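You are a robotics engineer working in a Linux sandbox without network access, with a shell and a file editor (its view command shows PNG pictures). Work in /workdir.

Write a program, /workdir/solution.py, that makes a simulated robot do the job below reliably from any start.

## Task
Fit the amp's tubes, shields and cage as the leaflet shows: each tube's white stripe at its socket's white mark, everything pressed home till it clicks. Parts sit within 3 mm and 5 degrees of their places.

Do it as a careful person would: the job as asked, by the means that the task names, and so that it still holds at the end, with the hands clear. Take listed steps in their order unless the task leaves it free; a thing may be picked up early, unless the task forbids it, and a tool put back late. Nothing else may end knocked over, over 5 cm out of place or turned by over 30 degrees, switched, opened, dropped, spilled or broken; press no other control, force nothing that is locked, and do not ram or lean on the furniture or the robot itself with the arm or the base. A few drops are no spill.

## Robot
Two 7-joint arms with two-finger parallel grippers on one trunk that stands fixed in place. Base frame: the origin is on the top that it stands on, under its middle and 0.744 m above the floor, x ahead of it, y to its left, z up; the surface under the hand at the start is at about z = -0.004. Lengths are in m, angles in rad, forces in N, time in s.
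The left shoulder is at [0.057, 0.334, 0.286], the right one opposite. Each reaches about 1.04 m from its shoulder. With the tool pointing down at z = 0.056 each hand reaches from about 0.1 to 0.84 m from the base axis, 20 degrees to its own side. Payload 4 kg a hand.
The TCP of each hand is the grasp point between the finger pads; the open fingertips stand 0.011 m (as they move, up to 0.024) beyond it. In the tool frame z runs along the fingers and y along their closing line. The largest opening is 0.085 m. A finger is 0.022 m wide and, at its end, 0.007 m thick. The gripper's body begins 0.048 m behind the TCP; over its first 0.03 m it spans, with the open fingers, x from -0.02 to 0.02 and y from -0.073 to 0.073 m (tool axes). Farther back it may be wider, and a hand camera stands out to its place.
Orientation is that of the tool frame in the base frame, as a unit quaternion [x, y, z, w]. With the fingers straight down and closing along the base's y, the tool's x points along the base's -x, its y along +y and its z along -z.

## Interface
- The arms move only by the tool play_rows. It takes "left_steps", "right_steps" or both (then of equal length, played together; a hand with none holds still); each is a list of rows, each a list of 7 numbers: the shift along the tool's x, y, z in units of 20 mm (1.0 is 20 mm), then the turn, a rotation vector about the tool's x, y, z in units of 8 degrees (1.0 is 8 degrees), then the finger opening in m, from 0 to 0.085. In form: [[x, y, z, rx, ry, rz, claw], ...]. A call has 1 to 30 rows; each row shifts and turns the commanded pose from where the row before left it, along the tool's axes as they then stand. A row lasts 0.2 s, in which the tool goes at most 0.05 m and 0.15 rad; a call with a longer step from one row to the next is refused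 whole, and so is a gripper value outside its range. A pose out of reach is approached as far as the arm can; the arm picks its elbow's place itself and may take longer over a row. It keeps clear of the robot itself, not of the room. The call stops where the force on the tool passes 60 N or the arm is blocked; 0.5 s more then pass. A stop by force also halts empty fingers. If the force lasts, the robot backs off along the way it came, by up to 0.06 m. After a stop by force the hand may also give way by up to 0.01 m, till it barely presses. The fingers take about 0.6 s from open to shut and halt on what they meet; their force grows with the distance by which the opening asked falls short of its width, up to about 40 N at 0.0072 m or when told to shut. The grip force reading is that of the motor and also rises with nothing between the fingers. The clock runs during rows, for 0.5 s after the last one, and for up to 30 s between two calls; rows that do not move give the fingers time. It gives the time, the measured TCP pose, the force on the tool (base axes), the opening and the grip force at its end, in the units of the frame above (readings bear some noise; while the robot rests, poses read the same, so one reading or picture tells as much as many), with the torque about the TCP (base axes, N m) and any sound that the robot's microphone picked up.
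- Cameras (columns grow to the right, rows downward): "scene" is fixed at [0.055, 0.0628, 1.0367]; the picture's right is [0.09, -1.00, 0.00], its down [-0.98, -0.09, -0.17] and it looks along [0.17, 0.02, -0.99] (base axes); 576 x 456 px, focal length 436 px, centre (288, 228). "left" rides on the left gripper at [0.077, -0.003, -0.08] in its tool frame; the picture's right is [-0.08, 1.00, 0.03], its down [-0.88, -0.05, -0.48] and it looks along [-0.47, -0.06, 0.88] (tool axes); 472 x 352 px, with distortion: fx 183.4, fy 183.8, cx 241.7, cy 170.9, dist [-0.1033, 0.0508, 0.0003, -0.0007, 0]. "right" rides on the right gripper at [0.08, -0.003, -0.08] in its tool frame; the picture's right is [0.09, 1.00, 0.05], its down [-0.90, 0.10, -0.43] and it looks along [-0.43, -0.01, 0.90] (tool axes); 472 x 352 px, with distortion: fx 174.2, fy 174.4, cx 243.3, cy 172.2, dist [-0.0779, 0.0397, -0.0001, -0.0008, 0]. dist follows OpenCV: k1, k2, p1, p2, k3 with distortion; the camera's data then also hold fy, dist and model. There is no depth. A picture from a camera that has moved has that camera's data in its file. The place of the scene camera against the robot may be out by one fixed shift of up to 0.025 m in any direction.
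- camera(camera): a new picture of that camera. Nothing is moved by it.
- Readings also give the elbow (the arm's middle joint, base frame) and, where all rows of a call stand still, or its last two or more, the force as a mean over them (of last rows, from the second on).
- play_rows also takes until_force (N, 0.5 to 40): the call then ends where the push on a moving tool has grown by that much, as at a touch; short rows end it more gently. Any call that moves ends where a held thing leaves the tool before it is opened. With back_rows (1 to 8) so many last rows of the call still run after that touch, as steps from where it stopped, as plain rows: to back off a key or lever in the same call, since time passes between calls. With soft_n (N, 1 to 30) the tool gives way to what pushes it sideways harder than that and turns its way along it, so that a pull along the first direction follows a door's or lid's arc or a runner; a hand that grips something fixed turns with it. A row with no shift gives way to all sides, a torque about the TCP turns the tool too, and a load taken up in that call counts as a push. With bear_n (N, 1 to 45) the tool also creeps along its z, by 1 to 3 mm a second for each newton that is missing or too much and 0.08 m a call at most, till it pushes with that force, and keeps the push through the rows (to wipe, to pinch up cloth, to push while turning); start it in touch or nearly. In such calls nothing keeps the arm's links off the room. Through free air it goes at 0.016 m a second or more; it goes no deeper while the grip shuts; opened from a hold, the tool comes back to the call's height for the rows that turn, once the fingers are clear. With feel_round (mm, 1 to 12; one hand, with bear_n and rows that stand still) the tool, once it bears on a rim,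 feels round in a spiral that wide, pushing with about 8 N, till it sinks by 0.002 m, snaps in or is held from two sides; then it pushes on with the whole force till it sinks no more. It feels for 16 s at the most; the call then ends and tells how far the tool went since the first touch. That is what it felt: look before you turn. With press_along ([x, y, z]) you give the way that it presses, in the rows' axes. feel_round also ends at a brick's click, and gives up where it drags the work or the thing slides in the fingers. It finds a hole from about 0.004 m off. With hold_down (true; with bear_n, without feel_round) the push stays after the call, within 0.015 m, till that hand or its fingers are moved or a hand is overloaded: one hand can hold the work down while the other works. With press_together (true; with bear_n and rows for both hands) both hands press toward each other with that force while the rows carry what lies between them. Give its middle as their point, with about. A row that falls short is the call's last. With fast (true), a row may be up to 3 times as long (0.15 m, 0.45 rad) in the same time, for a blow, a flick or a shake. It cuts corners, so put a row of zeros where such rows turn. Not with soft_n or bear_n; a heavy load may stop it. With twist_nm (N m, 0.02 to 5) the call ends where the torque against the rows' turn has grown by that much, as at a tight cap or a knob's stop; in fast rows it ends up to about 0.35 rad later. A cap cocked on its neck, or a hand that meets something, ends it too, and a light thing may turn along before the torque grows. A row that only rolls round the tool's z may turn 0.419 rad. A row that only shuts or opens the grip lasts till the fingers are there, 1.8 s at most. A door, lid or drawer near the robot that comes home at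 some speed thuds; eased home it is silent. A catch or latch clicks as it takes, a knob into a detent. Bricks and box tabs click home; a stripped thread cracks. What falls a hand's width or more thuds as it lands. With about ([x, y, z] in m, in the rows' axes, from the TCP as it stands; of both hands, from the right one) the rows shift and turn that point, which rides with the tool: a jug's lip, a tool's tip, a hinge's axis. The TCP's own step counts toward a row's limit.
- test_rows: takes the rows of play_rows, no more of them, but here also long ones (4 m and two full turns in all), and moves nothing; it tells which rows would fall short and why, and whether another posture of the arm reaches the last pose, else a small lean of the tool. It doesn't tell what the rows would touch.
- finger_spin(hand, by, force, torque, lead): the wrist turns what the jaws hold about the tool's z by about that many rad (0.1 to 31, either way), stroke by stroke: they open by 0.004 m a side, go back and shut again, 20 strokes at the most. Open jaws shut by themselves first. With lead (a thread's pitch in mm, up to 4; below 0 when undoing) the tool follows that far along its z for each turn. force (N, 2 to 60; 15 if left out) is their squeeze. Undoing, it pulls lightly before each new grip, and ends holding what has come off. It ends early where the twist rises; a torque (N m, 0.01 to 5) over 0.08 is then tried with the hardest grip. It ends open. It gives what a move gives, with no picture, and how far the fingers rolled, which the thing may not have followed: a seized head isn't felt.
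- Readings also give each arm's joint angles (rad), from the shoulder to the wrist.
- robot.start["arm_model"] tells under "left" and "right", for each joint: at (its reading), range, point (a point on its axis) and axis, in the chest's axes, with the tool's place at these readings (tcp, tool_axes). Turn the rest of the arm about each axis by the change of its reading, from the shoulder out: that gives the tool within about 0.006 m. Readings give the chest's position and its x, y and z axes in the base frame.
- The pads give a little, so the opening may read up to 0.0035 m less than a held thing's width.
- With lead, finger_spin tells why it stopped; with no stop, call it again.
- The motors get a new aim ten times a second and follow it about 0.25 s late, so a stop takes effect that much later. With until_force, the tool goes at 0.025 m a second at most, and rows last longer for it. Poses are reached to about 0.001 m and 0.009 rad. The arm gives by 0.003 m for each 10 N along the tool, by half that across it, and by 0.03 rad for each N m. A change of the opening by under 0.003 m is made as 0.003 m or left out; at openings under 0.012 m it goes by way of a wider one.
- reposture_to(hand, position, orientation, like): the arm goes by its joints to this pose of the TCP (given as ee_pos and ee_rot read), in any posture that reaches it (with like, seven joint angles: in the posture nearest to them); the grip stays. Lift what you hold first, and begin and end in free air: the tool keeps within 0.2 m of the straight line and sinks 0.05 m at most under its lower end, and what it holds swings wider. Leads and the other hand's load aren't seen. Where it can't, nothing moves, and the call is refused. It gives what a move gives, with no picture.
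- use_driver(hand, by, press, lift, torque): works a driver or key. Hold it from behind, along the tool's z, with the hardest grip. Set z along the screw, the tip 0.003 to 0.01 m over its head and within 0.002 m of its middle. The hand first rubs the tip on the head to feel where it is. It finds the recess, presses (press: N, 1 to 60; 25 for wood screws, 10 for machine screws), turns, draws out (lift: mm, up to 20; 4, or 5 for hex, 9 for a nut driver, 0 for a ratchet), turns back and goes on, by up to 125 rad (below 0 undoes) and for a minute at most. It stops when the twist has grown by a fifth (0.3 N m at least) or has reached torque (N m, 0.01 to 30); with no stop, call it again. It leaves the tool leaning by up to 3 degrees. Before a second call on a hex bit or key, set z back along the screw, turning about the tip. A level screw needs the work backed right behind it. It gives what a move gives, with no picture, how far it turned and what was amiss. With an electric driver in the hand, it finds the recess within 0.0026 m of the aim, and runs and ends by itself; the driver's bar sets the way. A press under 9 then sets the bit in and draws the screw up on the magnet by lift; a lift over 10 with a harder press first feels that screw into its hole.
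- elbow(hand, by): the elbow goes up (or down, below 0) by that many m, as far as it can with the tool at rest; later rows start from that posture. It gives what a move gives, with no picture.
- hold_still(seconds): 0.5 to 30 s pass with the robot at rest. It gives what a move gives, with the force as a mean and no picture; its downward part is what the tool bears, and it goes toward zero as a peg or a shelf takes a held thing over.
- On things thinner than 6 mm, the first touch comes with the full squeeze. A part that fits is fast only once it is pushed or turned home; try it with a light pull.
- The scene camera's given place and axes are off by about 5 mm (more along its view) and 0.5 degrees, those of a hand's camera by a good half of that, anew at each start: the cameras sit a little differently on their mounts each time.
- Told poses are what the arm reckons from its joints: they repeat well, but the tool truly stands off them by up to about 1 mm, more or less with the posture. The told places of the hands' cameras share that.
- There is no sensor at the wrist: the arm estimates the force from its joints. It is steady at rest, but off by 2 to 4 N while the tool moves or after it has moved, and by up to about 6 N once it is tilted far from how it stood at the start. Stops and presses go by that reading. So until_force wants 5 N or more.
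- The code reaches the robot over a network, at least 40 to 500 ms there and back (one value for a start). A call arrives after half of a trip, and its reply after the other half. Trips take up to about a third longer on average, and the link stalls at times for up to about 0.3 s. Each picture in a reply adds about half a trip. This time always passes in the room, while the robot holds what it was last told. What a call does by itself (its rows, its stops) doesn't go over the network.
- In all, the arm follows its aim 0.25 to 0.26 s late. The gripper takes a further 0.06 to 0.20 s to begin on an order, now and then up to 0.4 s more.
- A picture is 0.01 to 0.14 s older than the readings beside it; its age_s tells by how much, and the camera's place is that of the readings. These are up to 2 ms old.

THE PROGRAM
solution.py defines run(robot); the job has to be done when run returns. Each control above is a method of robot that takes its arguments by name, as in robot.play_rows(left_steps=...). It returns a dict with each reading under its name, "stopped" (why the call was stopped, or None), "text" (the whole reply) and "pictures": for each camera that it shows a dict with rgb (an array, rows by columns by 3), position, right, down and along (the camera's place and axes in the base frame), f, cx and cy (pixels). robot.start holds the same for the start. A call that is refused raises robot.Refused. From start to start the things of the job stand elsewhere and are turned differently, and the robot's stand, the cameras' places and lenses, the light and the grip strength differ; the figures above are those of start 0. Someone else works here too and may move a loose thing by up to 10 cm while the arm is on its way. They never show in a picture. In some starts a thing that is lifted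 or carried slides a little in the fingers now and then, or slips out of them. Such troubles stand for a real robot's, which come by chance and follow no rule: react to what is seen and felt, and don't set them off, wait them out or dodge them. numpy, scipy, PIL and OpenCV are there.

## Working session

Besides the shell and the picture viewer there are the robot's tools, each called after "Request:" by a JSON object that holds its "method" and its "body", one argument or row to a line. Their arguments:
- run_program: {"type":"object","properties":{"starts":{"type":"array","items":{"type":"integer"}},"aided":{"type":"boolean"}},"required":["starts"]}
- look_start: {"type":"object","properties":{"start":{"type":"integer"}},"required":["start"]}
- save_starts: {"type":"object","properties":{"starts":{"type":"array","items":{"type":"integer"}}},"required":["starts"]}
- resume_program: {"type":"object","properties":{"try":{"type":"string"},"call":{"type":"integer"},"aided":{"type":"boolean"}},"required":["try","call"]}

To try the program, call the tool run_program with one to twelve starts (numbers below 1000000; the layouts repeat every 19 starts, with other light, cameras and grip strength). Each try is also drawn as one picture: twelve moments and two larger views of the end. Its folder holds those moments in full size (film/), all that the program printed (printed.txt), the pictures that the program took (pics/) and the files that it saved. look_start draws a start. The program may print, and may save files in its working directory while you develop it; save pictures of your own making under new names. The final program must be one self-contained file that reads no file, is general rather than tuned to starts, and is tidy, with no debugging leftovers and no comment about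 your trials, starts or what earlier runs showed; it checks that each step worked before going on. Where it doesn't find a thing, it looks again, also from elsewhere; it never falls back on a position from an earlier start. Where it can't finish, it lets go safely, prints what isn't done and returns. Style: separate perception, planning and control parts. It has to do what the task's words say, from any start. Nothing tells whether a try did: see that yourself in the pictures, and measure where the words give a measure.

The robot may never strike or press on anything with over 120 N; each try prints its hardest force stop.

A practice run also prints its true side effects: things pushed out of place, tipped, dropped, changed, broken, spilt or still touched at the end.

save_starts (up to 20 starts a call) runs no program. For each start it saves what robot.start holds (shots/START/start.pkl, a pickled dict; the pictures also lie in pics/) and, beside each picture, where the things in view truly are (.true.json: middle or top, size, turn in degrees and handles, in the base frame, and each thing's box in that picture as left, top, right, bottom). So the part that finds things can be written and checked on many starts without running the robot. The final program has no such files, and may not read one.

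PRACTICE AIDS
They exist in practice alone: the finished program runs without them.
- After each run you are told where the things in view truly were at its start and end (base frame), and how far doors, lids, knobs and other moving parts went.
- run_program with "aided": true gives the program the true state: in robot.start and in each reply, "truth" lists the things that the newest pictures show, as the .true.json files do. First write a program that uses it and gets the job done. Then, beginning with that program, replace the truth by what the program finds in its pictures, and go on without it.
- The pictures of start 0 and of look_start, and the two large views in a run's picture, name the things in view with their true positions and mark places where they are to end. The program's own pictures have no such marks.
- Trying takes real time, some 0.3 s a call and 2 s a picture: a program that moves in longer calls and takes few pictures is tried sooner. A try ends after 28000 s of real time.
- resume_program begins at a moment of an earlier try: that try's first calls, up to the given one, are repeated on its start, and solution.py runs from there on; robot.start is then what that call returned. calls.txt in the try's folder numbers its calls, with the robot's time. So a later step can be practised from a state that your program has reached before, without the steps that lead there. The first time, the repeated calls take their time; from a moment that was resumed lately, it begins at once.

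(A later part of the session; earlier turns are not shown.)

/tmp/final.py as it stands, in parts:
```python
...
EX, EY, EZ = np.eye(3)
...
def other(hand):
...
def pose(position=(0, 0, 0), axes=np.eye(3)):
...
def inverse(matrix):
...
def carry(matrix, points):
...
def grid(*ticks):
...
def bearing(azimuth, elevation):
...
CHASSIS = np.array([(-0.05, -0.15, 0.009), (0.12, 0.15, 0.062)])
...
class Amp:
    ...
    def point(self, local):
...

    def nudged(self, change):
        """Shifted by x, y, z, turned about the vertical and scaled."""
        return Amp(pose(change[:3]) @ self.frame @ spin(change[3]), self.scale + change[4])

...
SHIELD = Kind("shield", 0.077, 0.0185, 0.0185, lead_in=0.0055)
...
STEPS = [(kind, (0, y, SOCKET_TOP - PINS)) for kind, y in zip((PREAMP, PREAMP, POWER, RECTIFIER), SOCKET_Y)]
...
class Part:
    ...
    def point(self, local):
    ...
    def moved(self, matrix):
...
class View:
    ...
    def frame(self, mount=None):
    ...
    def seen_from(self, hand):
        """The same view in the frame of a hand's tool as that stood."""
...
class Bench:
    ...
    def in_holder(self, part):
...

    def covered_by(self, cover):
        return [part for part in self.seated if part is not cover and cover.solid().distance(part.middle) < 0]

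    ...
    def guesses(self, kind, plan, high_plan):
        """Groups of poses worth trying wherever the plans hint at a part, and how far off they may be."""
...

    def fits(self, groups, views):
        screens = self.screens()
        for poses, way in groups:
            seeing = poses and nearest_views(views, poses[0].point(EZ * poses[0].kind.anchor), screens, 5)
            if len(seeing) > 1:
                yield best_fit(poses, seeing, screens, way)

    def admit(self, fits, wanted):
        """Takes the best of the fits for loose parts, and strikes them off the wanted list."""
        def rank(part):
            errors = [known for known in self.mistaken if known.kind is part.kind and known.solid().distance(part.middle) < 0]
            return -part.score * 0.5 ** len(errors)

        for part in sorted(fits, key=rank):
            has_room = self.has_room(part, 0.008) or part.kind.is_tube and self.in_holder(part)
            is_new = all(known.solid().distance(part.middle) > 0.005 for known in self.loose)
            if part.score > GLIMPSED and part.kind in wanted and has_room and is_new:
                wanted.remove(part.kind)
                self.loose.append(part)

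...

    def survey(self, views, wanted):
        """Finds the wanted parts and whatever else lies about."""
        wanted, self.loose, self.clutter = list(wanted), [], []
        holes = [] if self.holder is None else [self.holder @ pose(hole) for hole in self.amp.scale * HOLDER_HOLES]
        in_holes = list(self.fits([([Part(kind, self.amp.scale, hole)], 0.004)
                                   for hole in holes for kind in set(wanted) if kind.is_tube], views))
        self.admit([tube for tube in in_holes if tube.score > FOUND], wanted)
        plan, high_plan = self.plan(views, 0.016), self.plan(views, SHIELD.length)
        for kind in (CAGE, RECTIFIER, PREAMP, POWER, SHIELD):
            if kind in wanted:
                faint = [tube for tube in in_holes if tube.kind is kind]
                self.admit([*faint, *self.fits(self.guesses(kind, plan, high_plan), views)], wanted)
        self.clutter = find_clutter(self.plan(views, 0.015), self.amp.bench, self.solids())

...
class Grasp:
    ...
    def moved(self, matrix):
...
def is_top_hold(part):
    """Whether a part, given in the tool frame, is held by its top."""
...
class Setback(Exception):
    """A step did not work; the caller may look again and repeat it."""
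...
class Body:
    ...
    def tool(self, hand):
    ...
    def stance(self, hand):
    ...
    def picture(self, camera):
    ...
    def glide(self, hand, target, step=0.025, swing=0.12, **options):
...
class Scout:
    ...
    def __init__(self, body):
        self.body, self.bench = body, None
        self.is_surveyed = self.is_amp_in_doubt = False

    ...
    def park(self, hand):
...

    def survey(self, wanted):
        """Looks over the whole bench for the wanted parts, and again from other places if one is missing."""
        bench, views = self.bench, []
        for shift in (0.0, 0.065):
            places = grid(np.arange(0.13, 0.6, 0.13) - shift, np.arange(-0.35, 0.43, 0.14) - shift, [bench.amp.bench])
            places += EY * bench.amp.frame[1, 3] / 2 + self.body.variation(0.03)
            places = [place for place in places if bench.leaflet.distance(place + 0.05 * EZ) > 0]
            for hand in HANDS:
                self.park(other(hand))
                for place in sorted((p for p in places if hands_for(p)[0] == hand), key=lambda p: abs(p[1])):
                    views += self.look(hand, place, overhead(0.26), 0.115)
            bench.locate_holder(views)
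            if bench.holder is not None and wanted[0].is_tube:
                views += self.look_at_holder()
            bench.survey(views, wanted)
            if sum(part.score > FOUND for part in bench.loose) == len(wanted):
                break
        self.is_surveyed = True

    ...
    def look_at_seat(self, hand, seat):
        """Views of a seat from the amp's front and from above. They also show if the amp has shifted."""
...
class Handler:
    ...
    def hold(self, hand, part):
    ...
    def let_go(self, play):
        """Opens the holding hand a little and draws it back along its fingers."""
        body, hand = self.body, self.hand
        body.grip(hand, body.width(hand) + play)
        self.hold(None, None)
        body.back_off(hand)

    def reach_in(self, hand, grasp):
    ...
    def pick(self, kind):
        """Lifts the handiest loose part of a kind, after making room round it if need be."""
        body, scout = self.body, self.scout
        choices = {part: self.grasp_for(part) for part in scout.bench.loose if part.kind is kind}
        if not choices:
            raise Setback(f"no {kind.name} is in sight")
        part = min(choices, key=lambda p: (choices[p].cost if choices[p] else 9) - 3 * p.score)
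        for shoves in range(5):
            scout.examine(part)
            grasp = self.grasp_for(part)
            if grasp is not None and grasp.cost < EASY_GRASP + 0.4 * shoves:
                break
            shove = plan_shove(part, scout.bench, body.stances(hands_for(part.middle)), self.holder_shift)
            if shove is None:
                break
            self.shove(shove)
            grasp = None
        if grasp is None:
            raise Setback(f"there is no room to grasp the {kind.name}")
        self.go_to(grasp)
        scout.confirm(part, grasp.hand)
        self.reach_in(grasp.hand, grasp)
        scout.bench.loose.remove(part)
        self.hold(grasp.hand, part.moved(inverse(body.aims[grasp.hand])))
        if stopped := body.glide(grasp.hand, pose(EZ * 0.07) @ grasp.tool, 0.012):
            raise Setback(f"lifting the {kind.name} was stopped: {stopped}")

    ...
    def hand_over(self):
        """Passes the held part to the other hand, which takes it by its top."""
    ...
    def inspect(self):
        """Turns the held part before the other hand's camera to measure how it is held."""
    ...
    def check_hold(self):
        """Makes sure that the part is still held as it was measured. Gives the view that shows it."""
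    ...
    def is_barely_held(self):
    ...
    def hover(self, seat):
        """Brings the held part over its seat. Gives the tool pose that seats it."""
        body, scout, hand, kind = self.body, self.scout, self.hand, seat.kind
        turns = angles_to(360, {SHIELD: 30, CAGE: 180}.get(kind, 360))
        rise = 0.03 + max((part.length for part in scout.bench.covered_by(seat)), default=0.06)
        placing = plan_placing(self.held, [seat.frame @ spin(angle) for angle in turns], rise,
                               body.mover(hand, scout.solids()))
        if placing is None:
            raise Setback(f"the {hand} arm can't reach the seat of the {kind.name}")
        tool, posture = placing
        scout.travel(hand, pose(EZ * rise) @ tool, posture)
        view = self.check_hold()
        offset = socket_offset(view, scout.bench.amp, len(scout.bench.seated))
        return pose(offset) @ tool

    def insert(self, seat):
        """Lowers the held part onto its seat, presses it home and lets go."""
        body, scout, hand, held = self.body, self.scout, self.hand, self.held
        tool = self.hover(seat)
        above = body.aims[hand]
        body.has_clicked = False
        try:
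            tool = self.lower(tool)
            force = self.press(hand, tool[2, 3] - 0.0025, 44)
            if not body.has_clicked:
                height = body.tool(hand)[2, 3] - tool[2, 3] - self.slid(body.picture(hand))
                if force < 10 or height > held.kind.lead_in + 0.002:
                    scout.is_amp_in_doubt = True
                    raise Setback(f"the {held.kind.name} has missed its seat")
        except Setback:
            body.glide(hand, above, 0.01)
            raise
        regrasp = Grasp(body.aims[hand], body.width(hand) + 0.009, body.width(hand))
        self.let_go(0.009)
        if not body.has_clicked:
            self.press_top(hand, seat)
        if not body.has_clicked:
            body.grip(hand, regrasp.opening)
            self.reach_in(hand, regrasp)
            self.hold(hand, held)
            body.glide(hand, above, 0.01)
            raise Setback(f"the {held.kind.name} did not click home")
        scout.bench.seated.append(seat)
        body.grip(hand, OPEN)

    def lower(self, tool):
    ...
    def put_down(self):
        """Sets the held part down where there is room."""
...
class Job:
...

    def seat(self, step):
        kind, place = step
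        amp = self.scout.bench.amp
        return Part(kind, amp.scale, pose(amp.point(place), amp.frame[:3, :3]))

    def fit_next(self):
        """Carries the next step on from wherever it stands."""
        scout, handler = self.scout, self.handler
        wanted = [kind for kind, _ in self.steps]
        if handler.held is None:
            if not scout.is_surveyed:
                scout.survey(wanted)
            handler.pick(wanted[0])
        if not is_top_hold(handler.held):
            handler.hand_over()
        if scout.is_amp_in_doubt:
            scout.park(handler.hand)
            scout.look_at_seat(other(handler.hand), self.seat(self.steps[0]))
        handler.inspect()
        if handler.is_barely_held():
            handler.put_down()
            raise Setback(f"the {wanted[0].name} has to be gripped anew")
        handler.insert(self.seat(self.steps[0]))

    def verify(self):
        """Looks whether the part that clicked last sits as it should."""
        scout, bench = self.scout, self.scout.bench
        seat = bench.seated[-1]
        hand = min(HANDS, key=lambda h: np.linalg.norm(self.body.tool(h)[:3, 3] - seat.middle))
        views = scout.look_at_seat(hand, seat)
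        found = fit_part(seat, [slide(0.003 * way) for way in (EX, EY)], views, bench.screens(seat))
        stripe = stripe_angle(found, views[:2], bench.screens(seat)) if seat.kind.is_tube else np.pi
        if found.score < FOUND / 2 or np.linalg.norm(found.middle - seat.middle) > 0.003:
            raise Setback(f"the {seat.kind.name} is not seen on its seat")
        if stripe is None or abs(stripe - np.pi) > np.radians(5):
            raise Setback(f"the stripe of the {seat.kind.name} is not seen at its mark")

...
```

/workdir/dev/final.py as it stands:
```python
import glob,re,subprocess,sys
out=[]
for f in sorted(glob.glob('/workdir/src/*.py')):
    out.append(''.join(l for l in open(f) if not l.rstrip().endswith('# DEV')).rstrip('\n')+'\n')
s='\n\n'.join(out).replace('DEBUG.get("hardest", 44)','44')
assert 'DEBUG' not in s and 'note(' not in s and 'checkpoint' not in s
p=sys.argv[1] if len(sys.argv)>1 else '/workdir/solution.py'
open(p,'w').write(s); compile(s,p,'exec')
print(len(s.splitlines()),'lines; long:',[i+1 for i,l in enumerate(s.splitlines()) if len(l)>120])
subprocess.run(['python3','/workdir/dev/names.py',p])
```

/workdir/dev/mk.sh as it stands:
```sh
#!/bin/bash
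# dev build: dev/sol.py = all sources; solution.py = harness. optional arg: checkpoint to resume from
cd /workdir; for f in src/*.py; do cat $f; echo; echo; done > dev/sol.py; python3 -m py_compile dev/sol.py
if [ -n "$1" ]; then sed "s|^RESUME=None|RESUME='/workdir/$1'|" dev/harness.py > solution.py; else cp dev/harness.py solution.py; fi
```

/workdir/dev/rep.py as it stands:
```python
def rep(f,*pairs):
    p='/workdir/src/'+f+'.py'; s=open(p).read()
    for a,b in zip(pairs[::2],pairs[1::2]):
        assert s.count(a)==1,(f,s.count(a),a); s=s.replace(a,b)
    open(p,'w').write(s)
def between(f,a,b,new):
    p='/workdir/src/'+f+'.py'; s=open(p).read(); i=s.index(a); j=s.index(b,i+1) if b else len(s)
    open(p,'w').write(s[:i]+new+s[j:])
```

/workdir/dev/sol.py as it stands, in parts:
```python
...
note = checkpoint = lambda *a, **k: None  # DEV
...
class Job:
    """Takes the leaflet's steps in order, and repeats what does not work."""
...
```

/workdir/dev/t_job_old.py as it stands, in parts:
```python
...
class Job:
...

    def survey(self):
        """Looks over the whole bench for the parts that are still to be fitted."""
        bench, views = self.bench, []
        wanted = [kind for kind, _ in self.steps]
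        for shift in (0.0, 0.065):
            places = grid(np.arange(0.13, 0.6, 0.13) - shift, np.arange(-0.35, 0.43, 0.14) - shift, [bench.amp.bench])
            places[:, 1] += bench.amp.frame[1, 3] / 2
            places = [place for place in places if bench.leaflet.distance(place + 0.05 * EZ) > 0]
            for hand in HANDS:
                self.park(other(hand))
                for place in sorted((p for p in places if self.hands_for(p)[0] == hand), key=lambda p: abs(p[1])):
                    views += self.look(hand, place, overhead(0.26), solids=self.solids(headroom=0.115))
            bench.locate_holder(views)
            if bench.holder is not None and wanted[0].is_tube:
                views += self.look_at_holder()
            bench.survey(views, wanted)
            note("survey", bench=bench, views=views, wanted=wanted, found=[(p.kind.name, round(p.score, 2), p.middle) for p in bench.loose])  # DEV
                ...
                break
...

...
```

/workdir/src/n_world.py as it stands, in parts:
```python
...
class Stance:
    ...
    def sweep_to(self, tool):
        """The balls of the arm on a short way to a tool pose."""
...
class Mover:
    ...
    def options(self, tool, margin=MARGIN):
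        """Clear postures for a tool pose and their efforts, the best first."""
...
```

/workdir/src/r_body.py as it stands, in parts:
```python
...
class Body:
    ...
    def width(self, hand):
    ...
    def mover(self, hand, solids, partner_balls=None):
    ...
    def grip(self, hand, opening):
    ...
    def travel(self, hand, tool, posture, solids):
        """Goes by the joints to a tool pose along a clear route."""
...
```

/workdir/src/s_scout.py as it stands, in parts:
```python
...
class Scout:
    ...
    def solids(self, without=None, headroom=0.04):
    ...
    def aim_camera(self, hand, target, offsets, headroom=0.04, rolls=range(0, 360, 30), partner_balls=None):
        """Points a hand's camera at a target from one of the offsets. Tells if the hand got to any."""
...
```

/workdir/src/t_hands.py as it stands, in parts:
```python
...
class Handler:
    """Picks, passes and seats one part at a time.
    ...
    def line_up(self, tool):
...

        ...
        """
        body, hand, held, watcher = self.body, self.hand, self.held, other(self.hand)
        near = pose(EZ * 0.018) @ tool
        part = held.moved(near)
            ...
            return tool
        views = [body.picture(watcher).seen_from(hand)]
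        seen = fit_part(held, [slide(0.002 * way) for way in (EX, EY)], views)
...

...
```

```bash
cd /workdir && sed -n 108,190p src/e_parts.py; cat src/q_shove.py; grep -h -B3 "slipped" runs/02[013]*/printed.txt | grep slipped | sort | uniq -c; grep -h " event " runs/02[013]*/log.txt | grep -v "heard=snap stopped=None" | cut -d' ' -f6- | cut -c1-260
```

```text
def top_evidence(part, views, solids=()):
    """Above zero if a shield's or the cage's top is where its frame has it, below if at its foot.

    A shield's lid has a dark hole in its middle. The cage's plain cross bar lies nearer to its top.
    """
    def lid_contrast(trial, view, eye):
        ring, hole = (trial.point(circle(EZ * SHIELD.length, radius).reshape(-1, 3)) for radius in (0.0115, 0.002))
        if unit(eye - EZ * trial.length)[2] > 0.3 and view.sees(ring, solids).all():
            return np.log(np.percentile(view.colours(ring).mean(-1), 15) / np.median(view.colours(hole))) - 0.1

    def bar_plainness(trial, view, eye):
        bar = trial.point(grid([np.sign(eye[0]) * CAGE.radius], np.linspace(-0.05, 0.05, 100),
                               CAGE_BAR + np.linspace(-0.0012, 0.0012, 5)))
        if abs(unit(eye - EZ * trial.length / 2)[0]) > 0.45 and view.sees(bar, solids).all():
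            along = np.log(view.colours(bar).reshape(100, -1).mean(1))
            return np.log(0.04 / (np.std(along - ndimage.gaussian_filter1d(along, 5)) + 0.005))

    def evidence(trial):
        cue = lid_contrast if part.kind is SHIELD else bar_plainness
        found = [cue(trial, view, carry(inverse(trial.frame), view.eye)) for view in views]
        return np.mean([value for value in found if value is not None] or [0.0])

    DEBUG["ends"] = evidence(part), evidence(part.flipped())  # DEV
    return evidence(part) - evidence(part.flipped())


def resting(kind, amp, place, axes):
    """A part with the given axes that rests on the bench with its anchor over a place."""
    part = Part(kind, amp.scale, pose(axes=axes))
    height = np.abs(axes[2]) @ np.diff(part.corners, axis=0)[0] / 2
    return part.moved(pose(np.append(place[:2], amp.bench + height) - part.point(EZ * kind.anchor)))


def lying_poses(kind, amp, place):
    sides = (EZ,) if kind is not CAGE else (EZ, None)
    return [resting(kind, amp, place, axes_from(axis, np.cross(axis, EZ) if side is None else side))
            for axis in heading(angles_to(360 if kind.is_tube else 180, 20)) for side in sides]


def staggered(parts, first):
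    """Each part at three places along its axis."""
    return [part.moved(pose(way * part.axis)) for way in first + 0.005 * np.arange(3) for part in parts]


def standing_poses(kind, amp, place):
    return [resting(kind, amp, place, turn(EZ * angle))
            for angle in angles_to(180 if kind is CAGE else 1, 20)]


def nearest_views(views, point, solids, count):
    seeing = [view for view in views if view.sees(point[None], solids)[0]]
    return sorted(seeing, key=lambda view: np.linalg.norm(view.eye - point) / view.focal[0])[:count]


def best_fit(guesses, views, solids, way):
    """The guess that fits edges and colours best, once each has settled on the bench."""
    def settle(part, share):
        is_lying = abs(part.axis[2]) < 0.5
        freedoms = on_bench(part.point(EZ * part.kind.anchor), way, 0.2)
        if is_lying and part.kind.is_tube:
            freedoms[:2] = slide(0.0025 * part.axis), slide(way * np.cross(part.axis, EZ))
        part = fit_part(part, freedoms[:2 + (is_lying or part.kind is CAGE)], views, solids, (share,))
        return replace(part, score=part.score * np.sqrt(likeness(part, views, solids)))

    if guesses[0].kind.is_tube and max(likeness(part, views, solids) for part in guesses[::3]) < 0.05:
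        return replace(guesses[0], score=0.0)
    return settle(max((settle(part, 1.0) for part in guesses), key=lambda part: part.score), 0.4)


def refine(part, views, solids):
    """A loose part fitted to close views with all its freedoms, and turned the right way round."""
    guesses, anchor = [part], part.point(EZ * part.kind.anchor)
    if abs(part.axis[2]) < 0.9 or part.kind is CAGE:
        angles = angles_to(360, 20) if part.kind.is_tube else angles_to(180, 15)
        guesses = [part.moved(expm(pivot(anchor, EZ * angle))) for angle in angles]
        guesses = staggered(guesses, -0.005) if part.kind.is_tube else guesses
    part = best_fit(guesses, views, solids, 0.006 if part.kind.is_tube else 0.012)
    tilts = [pivot(anchor, 0.05 * part.frame[:3, i]) for i in range(3 if part.kind is CAGE else 2)]
    part = fit_part(part, [slide(0.002 * way) for way in (EX, EY, EZ)] + tilts * int(abs(part.axis[2]) < 0.9), views, solids)
    part.score *= np.sqrt(likeness(part, views, solids))
    return part if part.kind.is_tube or top_evidence(part, views, solids) > 0 else part.flipped()
# ======================================================================================
# Planning: making room to grasp a part
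# ======================================================================================

HOLDER_LEEWAY = (0.038, np.radians(21))


@dataclass
class Shove:
    """A hand that slides a part, or else the holder, over the bench by a shift (x, y, angle)."""
    part: Part
    grasp: Grasp
    shift: np.ndarray
    motions: np.ndarray


def pressing_holds(part):
    """Fingertips that bear on a lying part from above; a round one they straddle."""
    if part.kind is CAGE:
        top = part.middle + EZ * (np.abs(part.frame[2, :3]) @ part.solid().half)
        for angle, pitch in grid(angles_to(180, 30), (0, 0.35, -0.35)):
            closing = heading(angle)
            if part.solid().distance(top + 0.042 * closing) < 0.003:
                for tool in jaws_at(top + EZ * 0.011 * abs(np.sin(pitch)), turn(closing * pitch) @ -EZ, closing, 0.07):
                    yield Grasp(tool, 0.07, 0.07, abs(pitch))
        return
    down = axes_from(part.axis, -EZ)[:, 0]
    for height, roll, pitch in grid((0.0225, 0.038, 0.05), (0, 0.2, -0.2, 0.4, -0.4), (0, 0.3, -0.3, 0.6, -0.6)):
        across = turn(part.axis * roll) @ down
        tips = part.point(EZ * height) - across * (0.75 * part.radius + 0.011 * abs(np.sin(pitch)))
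        forward, opening = np.cos(pitch) * across + np.sin(pitch) * part.axis, 1.3 * part.radius
        for tool in jaws_at(tips, forward, np.cross(across, part.axis), opening):
            yield Grasp(tool, opening, opening, 3 * abs(roll) + 2 * abs(pitch) + 20 * abs(height - 0.038))


def holder_grasps(holder, scale):
    width = 2 * scale * HOLDER[1, 1]
    for along, pitch in grid(np.linspace(-0.1, 0.1, 11), (0, 0.3, -0.3, 0.55, -0.55)):
        for tool in jaws_at(scale * np.array([along, 0, 0.013]), turn(EY * pitch) @ -EZ, EY, width):
            yield Grasp(holder @ tool, width + 0.016, width, 6 * abs(along) + abs(pitch))


def free_slides(balls, centre, shifts, solids):
    """Those of the shifts about a centre that run the balls into nothing, each with its motions."""
    stages = shifts[:, None] * np.linspace(0, 1, 9)[:, None]
    motions = np.tile(np.eye(4), stages.shape[:2] + (1, 1))
    motions[..., :3, :3] = turn(stages.reshape(-1, 3) * EZ).reshape(stages.shape + (3,))
    motions[..., :3, 3] = stages * [1, 1, 0] + centre - motions[..., :3, :3] @ centre
    placed = place_balls(motions, balls)
    free = np.ones(len(shifts), bool)
    for solid in solids:
        gaps = gap_to_solids(placed, [solid], 0.01).reshape(stages.shape[:2])
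        free &= gaps.min(1) >= min(gaps[0, 0] - 0.0005, 0.006)
    return list(zip(shifts[free], motions[free, 1:]))


def shifts_round(lengths, degrees, along):
    ways = grid(lengths, np.arctan2(along[1], along[0]) + angles_to(360, 22.5), np.radians(degrees))
    return np.unique((ways[:, :1] * heading(ways[:, 1]) + ways[:, 2:] * EZ).round(6), axis=0)


def rim_balls(solid):
    """Small balls along a box's edges."""
    points = carry(solid.frame, np.vstack([box_outline(sign * np.ones(3), -solid.half, solid.half, 0.04)
                                           for sign in (1, -1)]).reshape(-1, 3))
    return np.unique(np.column_stack([points, np.full(len(points), 0.001)]).round(5), axis=0)


def part_slides(part, solids):
    if part.kind is CAGE:
        balls, degrees = rim_balls(part.solid()), range(-120, 121, 30)
    else:
        balls, degrees = part_balls(part) - [0, 0, 0, 0.002], range(-60, 61, 30)
    shifts = shifts_round((0, 0.015, 0.03, 0.05, 0.08, 0.12, 0.17), degrees, part.axis)
    ends = part.middle + shifts
    in_reach = (ends[:, 0] > min(0.12, part.middle[0])) & (np.abs(ends[:, 1]) < max(0.42, abs(part.middle[1])))
    return free_slides(balls, part.middle, shifts[in_reach & shifts.any(1)], solids)


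def holder_slides(bench, part, so_far):
    if bench.holder is None or bench.holder_solids()[0].distance(part.middle) > 0.1:
        return []
    shifts = shifts_round((0, 0.018, 0.036), range(-20, 21, 10), bench.holder[:3, 0])
    total = shifts + so_far
    allowed = (np.hypot(*total.T[:2]) < HOLDER_LEEWAY[0]) & (np.abs(total[:, 2]) < HOLDER_LEEWAY[1]) & shifts.any(1)
    rest = replace(bench, holder=None, loose=[part for part in bench.loose if not bench.in_holder(part)])
    outline = block(bench.holder, *bench.amp.scale * (HOLDER_PAD + [(0, 0, 0.008), (0, 0, 0.012)]))
    return free_slides(rim_balls(outline), bench.holder[:3, 3], shifts[allowed], room(rest, 0) + rest.solids())


def plan_shove(part, bench, stances, holder_shift):
    """The first step of the least sliding of the holder and of the part that makes it easy to grasp."""
    def cost(shift):
        return 0.8 + 20 * np.hypot(*shift[:2]) + abs(shift[2])

    easy = [grasp.moved(inverse(part.frame)) for grasp in grasps_of(part)
            if grasp.cost < 1.7 and grasp.opening > grasp.width + 0.015]
    easy = list({tuple(grasp.tool[:3, :3].round(2).ravel()): grasp
                 for grasp in sorted(easy, key=lambda grasp: -grasp.cost)}.values())
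    index = bench.loose.index(part)
    queue = [(0.0, None, None)] + [(cost(shift), (shift, motions), None)
                                   for shift, motions in holder_slides(bench, part, holder_shift)]
    for _ in range(2500):
        if not queue:
            break
        so_far, holder_slide, part_slide = queue.pop(min(range(len(queue)), key=lambda i: queue[i][0]))
        after = bench if holder_slide is None else bench.with_holder_moved(holder_slide[1][-1])
        moved = after.loose[index]
        solids = room(after, 0) + after.solids(moved)
        if part_slide is None and abs(moved.axis[2]) < 0.5:
            queue += [(so_far + 0.8 + cost(way[0]), holder_slide, way) for way in part_slides(moved, solids)]
        frame = moved.frame if part_slide is None else part_slide[1][-1] @ moved.frame
        if not so_far or not plan_grasp([grasp.moved(frame) for grasp in easy], stances, solids, least=0.0025):
            continue
        shoves = []
        if holder_slide is not None:
            grasps = list(holder_grasps(bench.holder, bench.amp.scale))
            others = room(bench, 0) + replace(bench, holder=None).solids()
            shoves.append(Shove(None, plan_grasp(grasps, stances, others, holder_slide[1], 0.002), *holder_slide))
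        if part_slide is not None:
            shoves.append(Shove(part, plan_grasp(list(pressing_holds(moved)), stances, solids, part_slide[1]), *part_slide))
        if all(shove.grasp for shove in shoves):
            DEBUG["shoves"] = shoves, _  # DEV
            return shoves[0]
    return None
      1 The cage has slipped out of the left hand.
      4 The cage has slipped out of the right hand.
      2 The rectifier has slipped out of the right hand.
      2 The shield has slipped out of the left hand.
      3 The shield has slipped out of the right hand.
event  call=play_rows heard=snap stopped=stopped in row 7 (left hand): the force on the tool changed by as much as was asked; the commanded pose now lies on the row's line, as far along as the tool got L=(0.3683 0.1161 0.1197) R=(0.3802 -0.4 0.36)
event  call=play_rows heard=snap stopped=stopped in row 7 (left hand): the force on the tool changed by as much as was asked; the commanded pose now lies on the row's line, as far along as the tool got L=(0.3676 0.1157 0.124) R=(0.3801 -0.4001 0.3605)
event  call=play_rows heard=snap stopped=stopped in row 7 (right hand): the force on the tool changed by as much as was asked; the commanded pose now lies on the row's line, as far along as the tool got L=(0.3801 0.3998 0.3601) R=(0.3318 0.0764 0.1309)
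event  call=play_rows heard=snap stopped=stopped in row 7 (right hand): the force on the tool changed by as much as was asked; the commanded pose now lies on the row's line, as far along as the tool got L=(0.3795 0.3998 0.3602) R=(0.3213 0.0137 0.1282)
event  call=play_rows heard=snap stopped=stopped in row 7 (right hand): the force on the tool changed by as much as was asked; the commanded pose now lies on the row's line, as far along as the tool got L=(0.3801 0.3998 0.3597) R=(0.3188 -0.0652 0.1456)
event  call=play_rows heard=snap stopped=stopped in row 7 (right hand): the force on the tool changed by as much as was asked; the commanded pose now lies on the row's line, as far along as the tool got L=(0.38 0.4002 0.3603) R=(0.3293 -0.086 0.1492)
event  call=play_rows heard=snap stopped=stopped in row 7 (right hand): the force on the tool changed by as much as was asked; the commanded pose now lies on the row's line, as far along as the tool got L=(0.38 0.3998 0.3601) R=(0.3278 0.0889 0.1289)
event  call=reposture_to heard=thud stopped=stopped (right hand): the held thing left the tool; the commanded pose is now the measured one L=(0.38 0.3998 0.3599) R=(0.2013 0.0545 0.1996)
event  call=reposture_to heard=thud stopped=stopped (right hand): the held thing left the tool; the commanded pose is now the measured one L=(0.38 0.4001 0.3602) R=(0.2469 -0.2124 0.2792)
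event  call=play_rows heard=snap stopped=stopped in row 7 (left hand): the force on the tool changed by as much as was asked; the commanded pose now lies on the row's line, as far along as the tool got L=(0.3751 0.1839 0.1199) R=(0.3795 -0.3998 0.3598)
event  call=play_rows heard=snap stopped=stopped in row 7 (right hand): the force on the tool changed by as much as was asked; the commanded pose now lies on the row's line, as far along as the tool got L=(0.3796 0.4 0.36) R=(0.3695 0.1223 0.1209)
event  call=play_rows heard=snap stopped=stopped in row 7 (left hand): the force on the tool changed by as much as was asked; the commanded pose now lies on the row's line, as far along as the tool got L=(0.3541 -0.0122 0.1414) R=(0.3802 -0.3998 0.3601)
event  call=play_rows heard=snap stopped=stopped in row 7 (left hand): the force on the tool changed by as much as was asked; the commanded pose now lies on the row's line, as far along as the tool got L=(0.3575 0.0167 0.1486) R=(0.38 -0.3999 0.3596)
event  call=reposture_to heard=thud stopped=stopped (right hand): the held thing left the tool; the commanded pose is now the measured one L=(0.3799 0.4004 0.3598) R=(0.3278 -0.283 0.2656)
event  call=reposture_to heard=None stopped=stopped (right hand): the force on the tool passed its limit at 76 N (the readings are from after the stop); the commanded pose is now the measured one L=(0.3804 0.4003 0.3589) R=(0.2402 0.1991 0.4166)
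event  call=play_rows heard=None stopped=stopped in row 2 (right hand): the force on the tool passed its limit at 79 N (the readings are from after the stop); the commanded pose is now the measured one L=(0.3802 0.4002 0.3591) R=(0.2527 0.1834 0.4693)
event  call=reposture_to heard=None stopped=stopped (right hand): the force on the tool passed its limit at 77 N (the readings are from after the stop); the commanded pose is now the measured one L=(0.3795 0.4008 0.3594) R=(0.2765 0.1749 0.5666)
event  call=reposture_to heard=None stopped=stopped (right hand): the held thing left the tool; the commanded pose is now the measured one L=(0.3799 0.4002 0.3603) R=(0.1462 -0.0246 0.2009)
event  call=play_rows heard=None stopped=stopped in row 5 (right hand): the held thing left the tool; the commanded pose is now the measured one L=(0.3804 0.3996 0.3594) R=(0.0614 -0.1859 0.0839)
event  call=play_rows heard=None stopped=stopped in row 1 (right hand): the held thing left the tool; the commanded pose is now the measured one L=(0.3802 0.3999 0.3599) R=(0.3264 -0.1015 0.1985)
event  call=play_rows heard=None stopped=stopped in row 3 (left hand): the held thing left the tool; the commanded pose is now the measured one L=(0.2948 0.1907 0.0556) R=(0.3805 -0.4001 0.3598)
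event  call=play_rows heard=snap stopped=stopped in row 7 (left hand): the force on the tool changed by as much as was asked; the commanded pose now lies on the row's line, as far along as the tool got L=(0.2813 0.0994 0.1276) R=(0.3801 -0.3997 0.3601)
event  call=play_rows heard=snap stopped=stopped in row 7 (left hand): the force on the tool changed by as much as was asked; the commanded pose now lies on the row's line, as far along as the tool got L=(0.2861 -0.0719 0.1546) R=(0.38 -0.3998 0.36)
event  call=play_rows heard=snap stopped=stopped in row 7 (right hand): the force on the tool changed by as much as was asked; the commanded pose now lies on the row's line, as far along as the tool got L=(0.3802 0.3998 0.3597) R=(0.3382 -0.0944 0.1571)
event  call=play_rows heard=snap stopped=stopped in row 7 (right hand): the force on the tool changed by as much as was asked; the commanded pose now lies on the row's line, as far along as the tool got L=(0.3798 0.3998 0.3597) R=(0.3368 -0.0633 0.163)
event  call=reposture_to heard=None stopped=stopped (right hand): the held thing left the tool; the commanded pose is now the measured one L=(0.3801 0.3997 0.3604) R=(0.3592 -0.1952 0.2191)
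event  call=play_rows heard=snap stopped=stopped in row 7 (right hand): the force on the tool changed by as much as was asked; the commanded pose now lies on the row's line, as far along as the tool got L=(0.3802 0.4 0.3602) R=(0.335 0.0535 0.1266)
event  call=play_rows heard=snap stopped=stopped in row 7 (left hand): the force on the tool changed by as much as was asked; the commanded pose now lies on the row's line, as far along as the tool got L=(0.3459 -0.0835 0.1417) R=(0.38 -0.3999 0.36)
event  call=play_rows heard=snap stopped=stopped in row 7 (right hand): the force on the tool changed by as much as was asked; the commanded pose now lies on the row's line, as far along as the tool got L=(0.3805 0.4001 0.3599) R=(0.3501 -0.1404 0.1483)
event  call=play_rows heard=snap stopped=stopped in row 7 (right hand): the force on the tool changed by as much as was asked; the commanded pose now lies on the row's line, as far along as the tool got L=(0.3801 0.4 0.36) R=(0.3435 0.1405 0.1188)
event  call=play_rows heard=None stopped=stopped in row 6 (right hand): the held thing left the tool; the commanded pose is now the measured one L=(0.3803 0.3997 0.3599) R=(0.2171 -0.1751 0.0953)
event  call=play_rows heard=None stopped=stopped in row 5 (left hand): the held thing left the tool; the commanded pose is now the measured one L=(0.1987 -0.0096 0.1529) R=(0.2208 -0.0691 0.1683)
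event  call=play_rows heard=snap stopped=stopped in row 7 (right hand): the force on the tool changed by as much as was asked; the commanded pose now lies on the row's line, as far along as the tool got L=(0.3799 0.4001 0.3599) R=(0.3249 -0.1888 0.1558)
event  call=reposture_to heard=None stopped=stopped (right hand): the held thing left the tool; the commanded pose is now the measured one L=(0.3799 0.4001 0.3599) R=(0.1799 -0.0954 0.1291)
event  call=reposture_to heard=thud stopped=stopped (left hand): the held thing left the tool; the commanded pose is now the measured one L=(0.1145 0.1961 0.1571) R=(0.3801 -0.4001 0.3598)
event  call=play_rows heard=snap stopped=stopped in row 7 (left hand): the force on the tool changed by as much as was asked; the commanded pose now lies on the row's line, as far along as the tool got L=(0.3355 0.113 0.1244) R=(0.38 -0.4002 0.3596)
event  call=play_rows heard=snap stopped=stopped in row 7 (left hand): the force on the tool changed by as much as was asked; the commanded pose now lies on the row's line, as far along as the tool got L=(0.331 0.051 0.1266) R=(0.3798 -0.4003 0.3601)
event  call=play_rows heard=snap stopped=stopped in row 7 (left hand): the force on the tool changed by as much as was asked; the commanded pose now lies on the row's line, as far along as the tool got L=(0.2845 0.0987 0.1147) R=(0.3803 -0.4001 0.3598)
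event  call=play_rows heard=snap stopped=stopped in row 7 (left hand): the force on the tool changed by as much as was asked; the commanded pose now lies on the row's line, as far along as the tool got L=(0.2826 0.0384 0.1256) R=(0.3803 -0.4 0.3602)
event  call=play_rows heard=None stopped=stopped in row 5 (left hand): the held thing left the tool; the commanded pose is now the measured one L=(0.4077 0.2384 0.1387) R=(0.3798 -0.3995 0.3599)
event  call=play_rows heard=snap stopped=stopped in row 6 (left hand): the force on the tool changed by as much as was asked; the commanded pose now lies on the row's line, as far along as the tool got L=(0.2867 -0.0705 0.1631) R=(0.3804 -0.4 0.3601)
event  call=reposture_to heard=None stopped=stopped (right hand): the held thing left the tool; the commanded pose is now the measured one L=(0.38 0.3996 0.3603) R=(0.2004 -0.1798 0.1868)
```

```bash
cd /workdir && f=$(grep -l "R=(0.3264 -0.1015 0.1985)" runs/02*/log.txt); echo $f; grep -A9 -B4 "R=(0.3264 -0.1015 0.1985)" $f | cut -c1-330
```

```text
runs/021_start44/log.txt
247 c1389 t3105 cpu164 r2562 pressed  pushes=[ 2.  5. 10. 14. 18. 22. 22. 22. 23.] click=False force=[-0.8 -0.9 23.2] over=-0.001145
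248 c1391 t3106 cpu164 r2565 hold cage hand=right slid=-0.0064 match=0.21166708 TRUTH [([0.327, -0.101, 0.122], 94.0, 0)]
249 c1404 t3124 cpu164 r2581 event  call=play_rows heard=snap stopped=None L=(0.3801 0.4 0.36) R=(0.3282 -0.0994 0.1982)
250 c1404 t3124 cpu164 r2581 pressed  pushes=[ 3.  6. 11. 16. 20. 24. 28. 30. 33.] click=True force=[-2.5 -3.2 33.4] over=0.006534
251 c1405 t3126 cpu164 r2582 event  call=play_rows heard=None stopped=stopped in row 1 (right hand): the held thing left the tool; the commanded pose is now the measured one L=(0.3802 0.3999 0.3599) R=(0.3264 -0.1015 0.1985)
252 c1407 t3129 cpu164 r2584 checkpoint  
253 c1413 t3157 cpu165 r2599 verify cage score=0.5595 shift=[ 0.0015 -0.0007  0.    ] stripe=0 followed=(0.4005 0.00156) TRUTH [([0.327, -0.1, 0.12], 95.0, 0), ([0.351, -0.03, 0.066], -86.0, 0)]
254 c1413 t3157 cpu165 r2599 checkpoint  
```

```bash
cd /workdir && python3 - <<'E'
import glob
for f in sorted(glob.glob('/workdir/runs/0[12]*/log.txt')):
    t=0;last=''
    for l in open(f):
        w=l.split()
        if len(w)<6: continue
        if w[5]=='shut': t=int(w[2][1:])
        if w[5]=='event' and 'left the tool' in l: print(f.split('/')[3],int(w[2][1:])-t,last,l[l.index(' L='):].strip())
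        if w[5] not in('event','checkpoint','refused'): last=w[5]
E
```

```text
021_start39 200 hold L=(0.38 0.3998 0.3599) R=(0.2013 0.0545 0.1996)
021_start39 43 setback L=(0.38 0.4001 0.3602) R=(0.2469 -0.2124 0.2792)
021_start41 7 shut L=(0.3799 0.4004 0.3598) R=(0.3278 -0.283 0.2656)
021_start44 319 hold L=(0.3799 0.4002 0.3603) R=(0.1462 -0.0246 0.2009)
021_start44 2 shut L=(0.3804 0.3996 0.3594) R=(0.0614 -0.1859 0.0839)
021_start44 166 pressed L=(0.3802 0.3999 0.3599) R=(0.3264 -0.1015 0.1985)
021_start47 140 shove L=(0.2948 0.1907 0.0556) R=(0.3805 -0.4001 0.3598)
021_start51 13 shut L=(0.3801 0.3997 0.3604) R=(0.3592 -0.1952 0.2191)
022_start53 88 pressed L=(0.3217 -0.0241 0.1807) R=(0.3798 -0.3996 0.3602)
023_start56 1 shut L=(0.3803 0.3997 0.3599) R=(0.2171 -0.1751 0.0953)
023_start56 37 roll L=(0.1987 -0.0096 0.1529) R=(0.2208 -0.0691 0.1683)
023_start58 7 shut L=(0.3799 0.4001 0.3599) R=(0.1799 -0.0954 0.1291)
023_start58 18 shut L=(0.1145 0.1961 0.1571) R=(0.3801 -0.4001 0.3598)
023_start67 2 shut L=(0.4077 0.2384 0.1387) R=(0.3798 -0.3995 0.3599)
023_start69 8 shut L=(0.38 0.3996 0.3603) R=(0.2004 -0.1798 0.1868)
```

```bash
cd /workdir && cat > /tmp/e.py <<'E'
exec(open('/workdir/dev/rep.py').read())
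rep('b_kit','''    def nudged(self''','''    def is_under(self, places):
        local = carry(inverse(self.frame), places)[..., :2] / self.scale
        return ((local > CHASSIS[0, :2]) & (local < CHASSIS[1, :2])).all(-1)

    def floor(self, place):
        """The height of what a thing rests on at a place: the chassis or the bench."""
        return self.bench + self.is_under(place) * self.scale * CHASSIS[1, 2]

    def nudged(self''')
rep('e_parts','''that rests on the bench with its anchor over a place''','''that rests with its anchor over a place''','amp.bench + height','amp.floor(place) + height')
rep('f_bench','''    def covered_by(self, cover):''','''    def next_seat(self):
        """The part of the next step as it is to sit."""
        kind, place = STEPS[len(self.seated)]
        return Part(kind, self.amp.scale, pose(self.amp.point(place), self.amp.frame[:3, :3]))

    def wanted(self):
        return [kind for kind, _ in STEPS[len(self.seated):]]

    def headroom(self, part):
        """How far a part has to rise to be clear of its neighbours and of what it covers."""
        return max((covered.length + 0.03 for covered in self.covered_by(part)), default=0.07)

    def covered_by(self, cover):''',
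'''    def fits(self, groups, views):''','''    def guesses_on_amp(self, views):
        """The same for the part of the next step, if that has fallen onto the chassis or onto its seat."""
        seat = self.next_seat()
        plans = [self.plan(views, CHASSIS[1, 2] + height) for height in (0.016, SHIELD.length)]
        for plan in plans:
            plan.seen &= self.amp.is_under(plan.sheet)
        yield from self.guesses(seat.kind, *plans)
        yield [seat.moved(pose(EZ * rise)) for rise in (0.003, 0.007, 0.011)], 0.006

    def fits(self, groups, views):''',
'''            has_room = self.has_room(part, 0.008) or part.kind.is_tube and self.in_holder(part)
''','''            is_on_seat = np.linalg.norm(part.middle - self.next_seat().middle) < 0.015
            has_room = self.has_room(part, 0.008) or part.kind.is_tube and self.in_holder(part) or is_on_seat
''',
'''    def survey(self, views, wanted):
        """Finds the wanted parts and whatever else lies about."""
        wanted, self.loose, self.clutter = list(wanted), [], []
''','''    def survey(self, views, also_on_amp):
        """Finds the wanted parts and whatever else lies about."""
        wanted, self.loose, self.clutter = self.wanted(), [], []
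''','''                self.admit([*faint, *self.fits(self.guesses(kind, plan, high_plan), views)], wanted)
''','''                groups = list(self.guesses(kind, plan, high_plan))
                if also_on_amp and kind is self.next_seat().kind:
                    groups += self.guesses_on_amp(views)
                self.admit([*faint, *self.fits(groups, views)], wanted)
''')
rep('s_scout','self.is_surveyed = self.is_amp_in_doubt = False','self.is_surveyed = self.is_amp_in_doubt = self.has_part_fallen = False',
'''    def survey(self, wanted):''','''    def survey(self):''','''        bench, views = self.bench, []
        for shift''','''        bench, wanted, views = self.bench, self.bench.wanted(), []
        for shift''','bench.survey(views, wanted)','bench.survey(views, self.has_part_fallen)')
rep('t_hands','''pose(EZ * 0.07) @ grasp.tool, 0.012):''','''pose(EZ * scout.bench.headroom(part)) @ grasp.tool, 0.012):''',
'''        rise = 0.03 + max((part.length for part in scout.bench.covered_by(seat)), default=0.06)
''','''        rise = max(scout.bench.headroom(seat), 0.09)
''','''            self.hold(None, None)
        if self.hand is None:''','''            self.hold(None, None)
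            self.scout.has_part_fallen = True
        if self.hand is None:''',
'''        except Setback:
            body.glide(hand, above, 0.01)
            raise
''','''        except Setback:
            if not body.has_clicked:
                body.glide(hand, above, 0.01)
                raise
''','''        scout.bench.seated.append(seat)
''','''        scout.bench.seated.append(seat)
        scout.has_part_fallen = False
''')
between('t_hands','''        near = pose(EZ * 0.018) @ tool''','''        views = [body.picture(watcher).seen_from(hand)]''','''        sweep = body.stance(hand).sweep_to(tool)
        if body.glide(hand, pose(EZ * 0.018) @ tool, 0.005, until_force=7):
            self.check_hold()
            return tool
        part = held.moved(body.tool(hand))
        offsets = [distance * part.frame[:3, :3] @ bearing(*np.radians([180 + aside, elevation]))
                   for distance, aside, elevation in grid((0.15, 0.18), (0, 12, -12, 20, -20), (20, 35))]
        is_watched = held.kind.is_tube and self.scout.aim_camera(watcher, part.point(EZ * held.kind.anchor), offsets,
                                                                 partner_balls=sweep)
        self.check_hold()
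        if not is_watched:
            return tool
''')
between('u_job','    def seat(self','    def verify','''    def fit_next(self):
        """Carries the next step on from wherever it stands."""
        scout, handler, bench = self.scout, self.handler, self.scout.bench
        kind = bench.next_seat().kind
        if handler.held is None:
            if not scout.is_surveyed:
                scout.survey()
            handler.pick(kind)
        if not is_top_hold(handler.held):
            handler.hand_over()
        if scout.is_amp_in_doubt:
            scout.park(handler.hand)
            scout.look_at_seat(other(handler.hand), bench.next_seat())
        handler.inspect()
        if handler.is_barely_held():
            handler.put_down()
            raise Setback(f"the {kind.name} has to be gripped anew")
        handler.insert(bench.next_seat())

''')
E
python3 /tmp/e.py; dev/mk.sh; python3 dev/final.py /tmp/final.py; cat dev/t_sur.py
```

```text
undefined {}
unused {}
long [1029, 1167]
2787 lines; long: [196, 885, 1029, 1057, 1107, 1167, 1221, 1865, 1908, 2041, 2363]
exec(open('/workdir/dev/util.py').read()); exec(open('/workdir/dev/surveys.py').read())
import time
from multiprocessing import Pool
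cv2.setNumThreads(1)
def one(key):
    name,V,b,T,W=get_survey(key); t0=time.time()
    b.survey(V,W); s=name.ljust(5)
    for k,C in T.items():
        C=np.array(C); F=[(np.linalg.norm(C-p.middle,axis=1),p) for p in DEBUG['found'] if p.kind is k]
        s+=' '+k.name[:3]+' '+','.join('%.0f'%(100*max([0]+[p.score for d,p in F if d[i]<.006]))+'^'*int(C[i][2]>b.amp.bench+.033) for i in range(len(C)))+'/%.0f'%(100*max([0]+[p.score for d,p in F if d.min()>.02]))
        s+=''.join('!' for d,p in F if p in b.loose and d.min()>.006)
    ims=[]
    for p in DEBUG['found']:
        if p.score>.2 and p.kind in T and np.linalg.norm(np.array(T[p.kind])-p.middle,axis=1).min()>.02:
            ims.append(label(drawpart(nearest_views(V,p.middle,(),1)[0],p,150),f'{name[-9:]} {p.kind.name[:3]}{p.score*100:.0f}'))
    return ims,s+f' {time.time()-t0:.0f}s'
keys=[k for k in all_surveys(sys.argv[1]) if (k[0]=='d' and len(sys.argv)>2) or k[0]=='r' and not ('020_start9/n/1' in k[1])]
with Pool(2) as P:
    I=[]
    for i,s in P.imap(one,keys): print(s,flush=True); I+=i
if I: save('false',tile(I[:60],10))
```

```bash
cd /workdir && cat > dev/extra_drop.py <<'E'
START=int(os.getcwd().split('start')[-1]) if 'start' in os.getcwd() else 0
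def _plan(robot_start):
    k=int(abs(hash(tuple(np.round(robot_start['pictures']['scene']['position'],5))))%1000)
    return k
DONE=set(); K=[None]
def want(h,mode):
    i=len(h.scout.bench.seated); k=START
    if k<70 or i in DONE or (i+k)%7 not in (0,2,5) or (i+k//2)%3!=mode: return False
    DONE.add(i); sol.note('forced',mode=mode,step=i); return True
def drop(h):
    h.body.grip(h.hand,h.body.width(h.hand)+0.012); raise sol.Setback('forced drop')
_hover,_line,_over,_bare=sol.Handler.hover,sol.Handler.line_up,sol.Handler.hand_over,sol.Handler.is_barely_held
def hover(h,seat):
    t=_hover(h,seat)
    if want(h,0): drop(h)
    return t
def line(h,t):
    t=_line(h,t)
    if want(h,1): drop(h)
    return t
def over(h):
    if want(h,2):
        b=h.body; r=np.random.default_rng(START); to=h.scout.bench.amp.point([r.uniform(-.04,.02),r.uniform(-.13,.13),.19 if h.held.kind.is_tube else .24])
        h.scout.park(sol.other(h.hand))
        t=sol.pose(to-h.held.moved(b.tool(h.hand)).middle)@b.tool(h.hand); q=b.mover(h.hand,h.scout.solids()).options(t)[0]
        if len(q): h.scout.travel(h.hand,t,q[0]); drop(h)
    _over(h)
def bare(h):
    i=len(h.scout.bench.seated)
    if START<70 and i<4 and (i+START)%2==0 and ('b',i) not in DONE: DONE.add(('b',i)); return True
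    return _bare(h)
sol.Handler.hover,sol.Handler.line_up,sol.Handler.hand_over,sol.Handler.is_barely_held=hover,line,over,bare
E
dev/mk.sh; sed -i -e '/^#EXTRA/r dev/extra_drop.py' solution.py; grep -c getcwd solution.py; cat runs/024_start68/printed.txt | head -2; ls runs/024_start68
```

```text
1
start None None [0.3135, 0.239, 0.1539] [0.1, -1.1, 0.7] 0.0283
[('preamp tube', [0.313, 0.239, 0.114], 1), ('preamp tube', [0.484, 0.276, 0.009], 92), ('tube holder', [0.342, 0.24, 0.006], 0)]
calls.txt
film
film.png
pics
printed.txt
solution.py
```

```bash
cd /workdir && python3 - <<'E'
s=open('dev/extra_drop.py').read()
s=s[s.index('DONE=set()'):]
s=s.replace('DONE=set(); K=[None]','''DONE=set(); START=0
_init=sol.Job.__init__
def init(j,robot):
    global START
    START=int(np.asarray(robot.start['pictures']['scene']['rgb']).astype(int).sum()%840); _init(j,robot); sol.note('forced',k=START)
sol.Job.__init__=init''').replace('k<70 or ','').replace("START<70 and i<4 and (i+START)%2==0","i==START%4")
open('dev/extra_drop.py','w').write(s)
E
dev/mk.sh; sed -i -e '/^#EXTRA/r dev/extra_drop.py' solution.py; python3 -m py_compile solution.py
```

```text
(no output)
```

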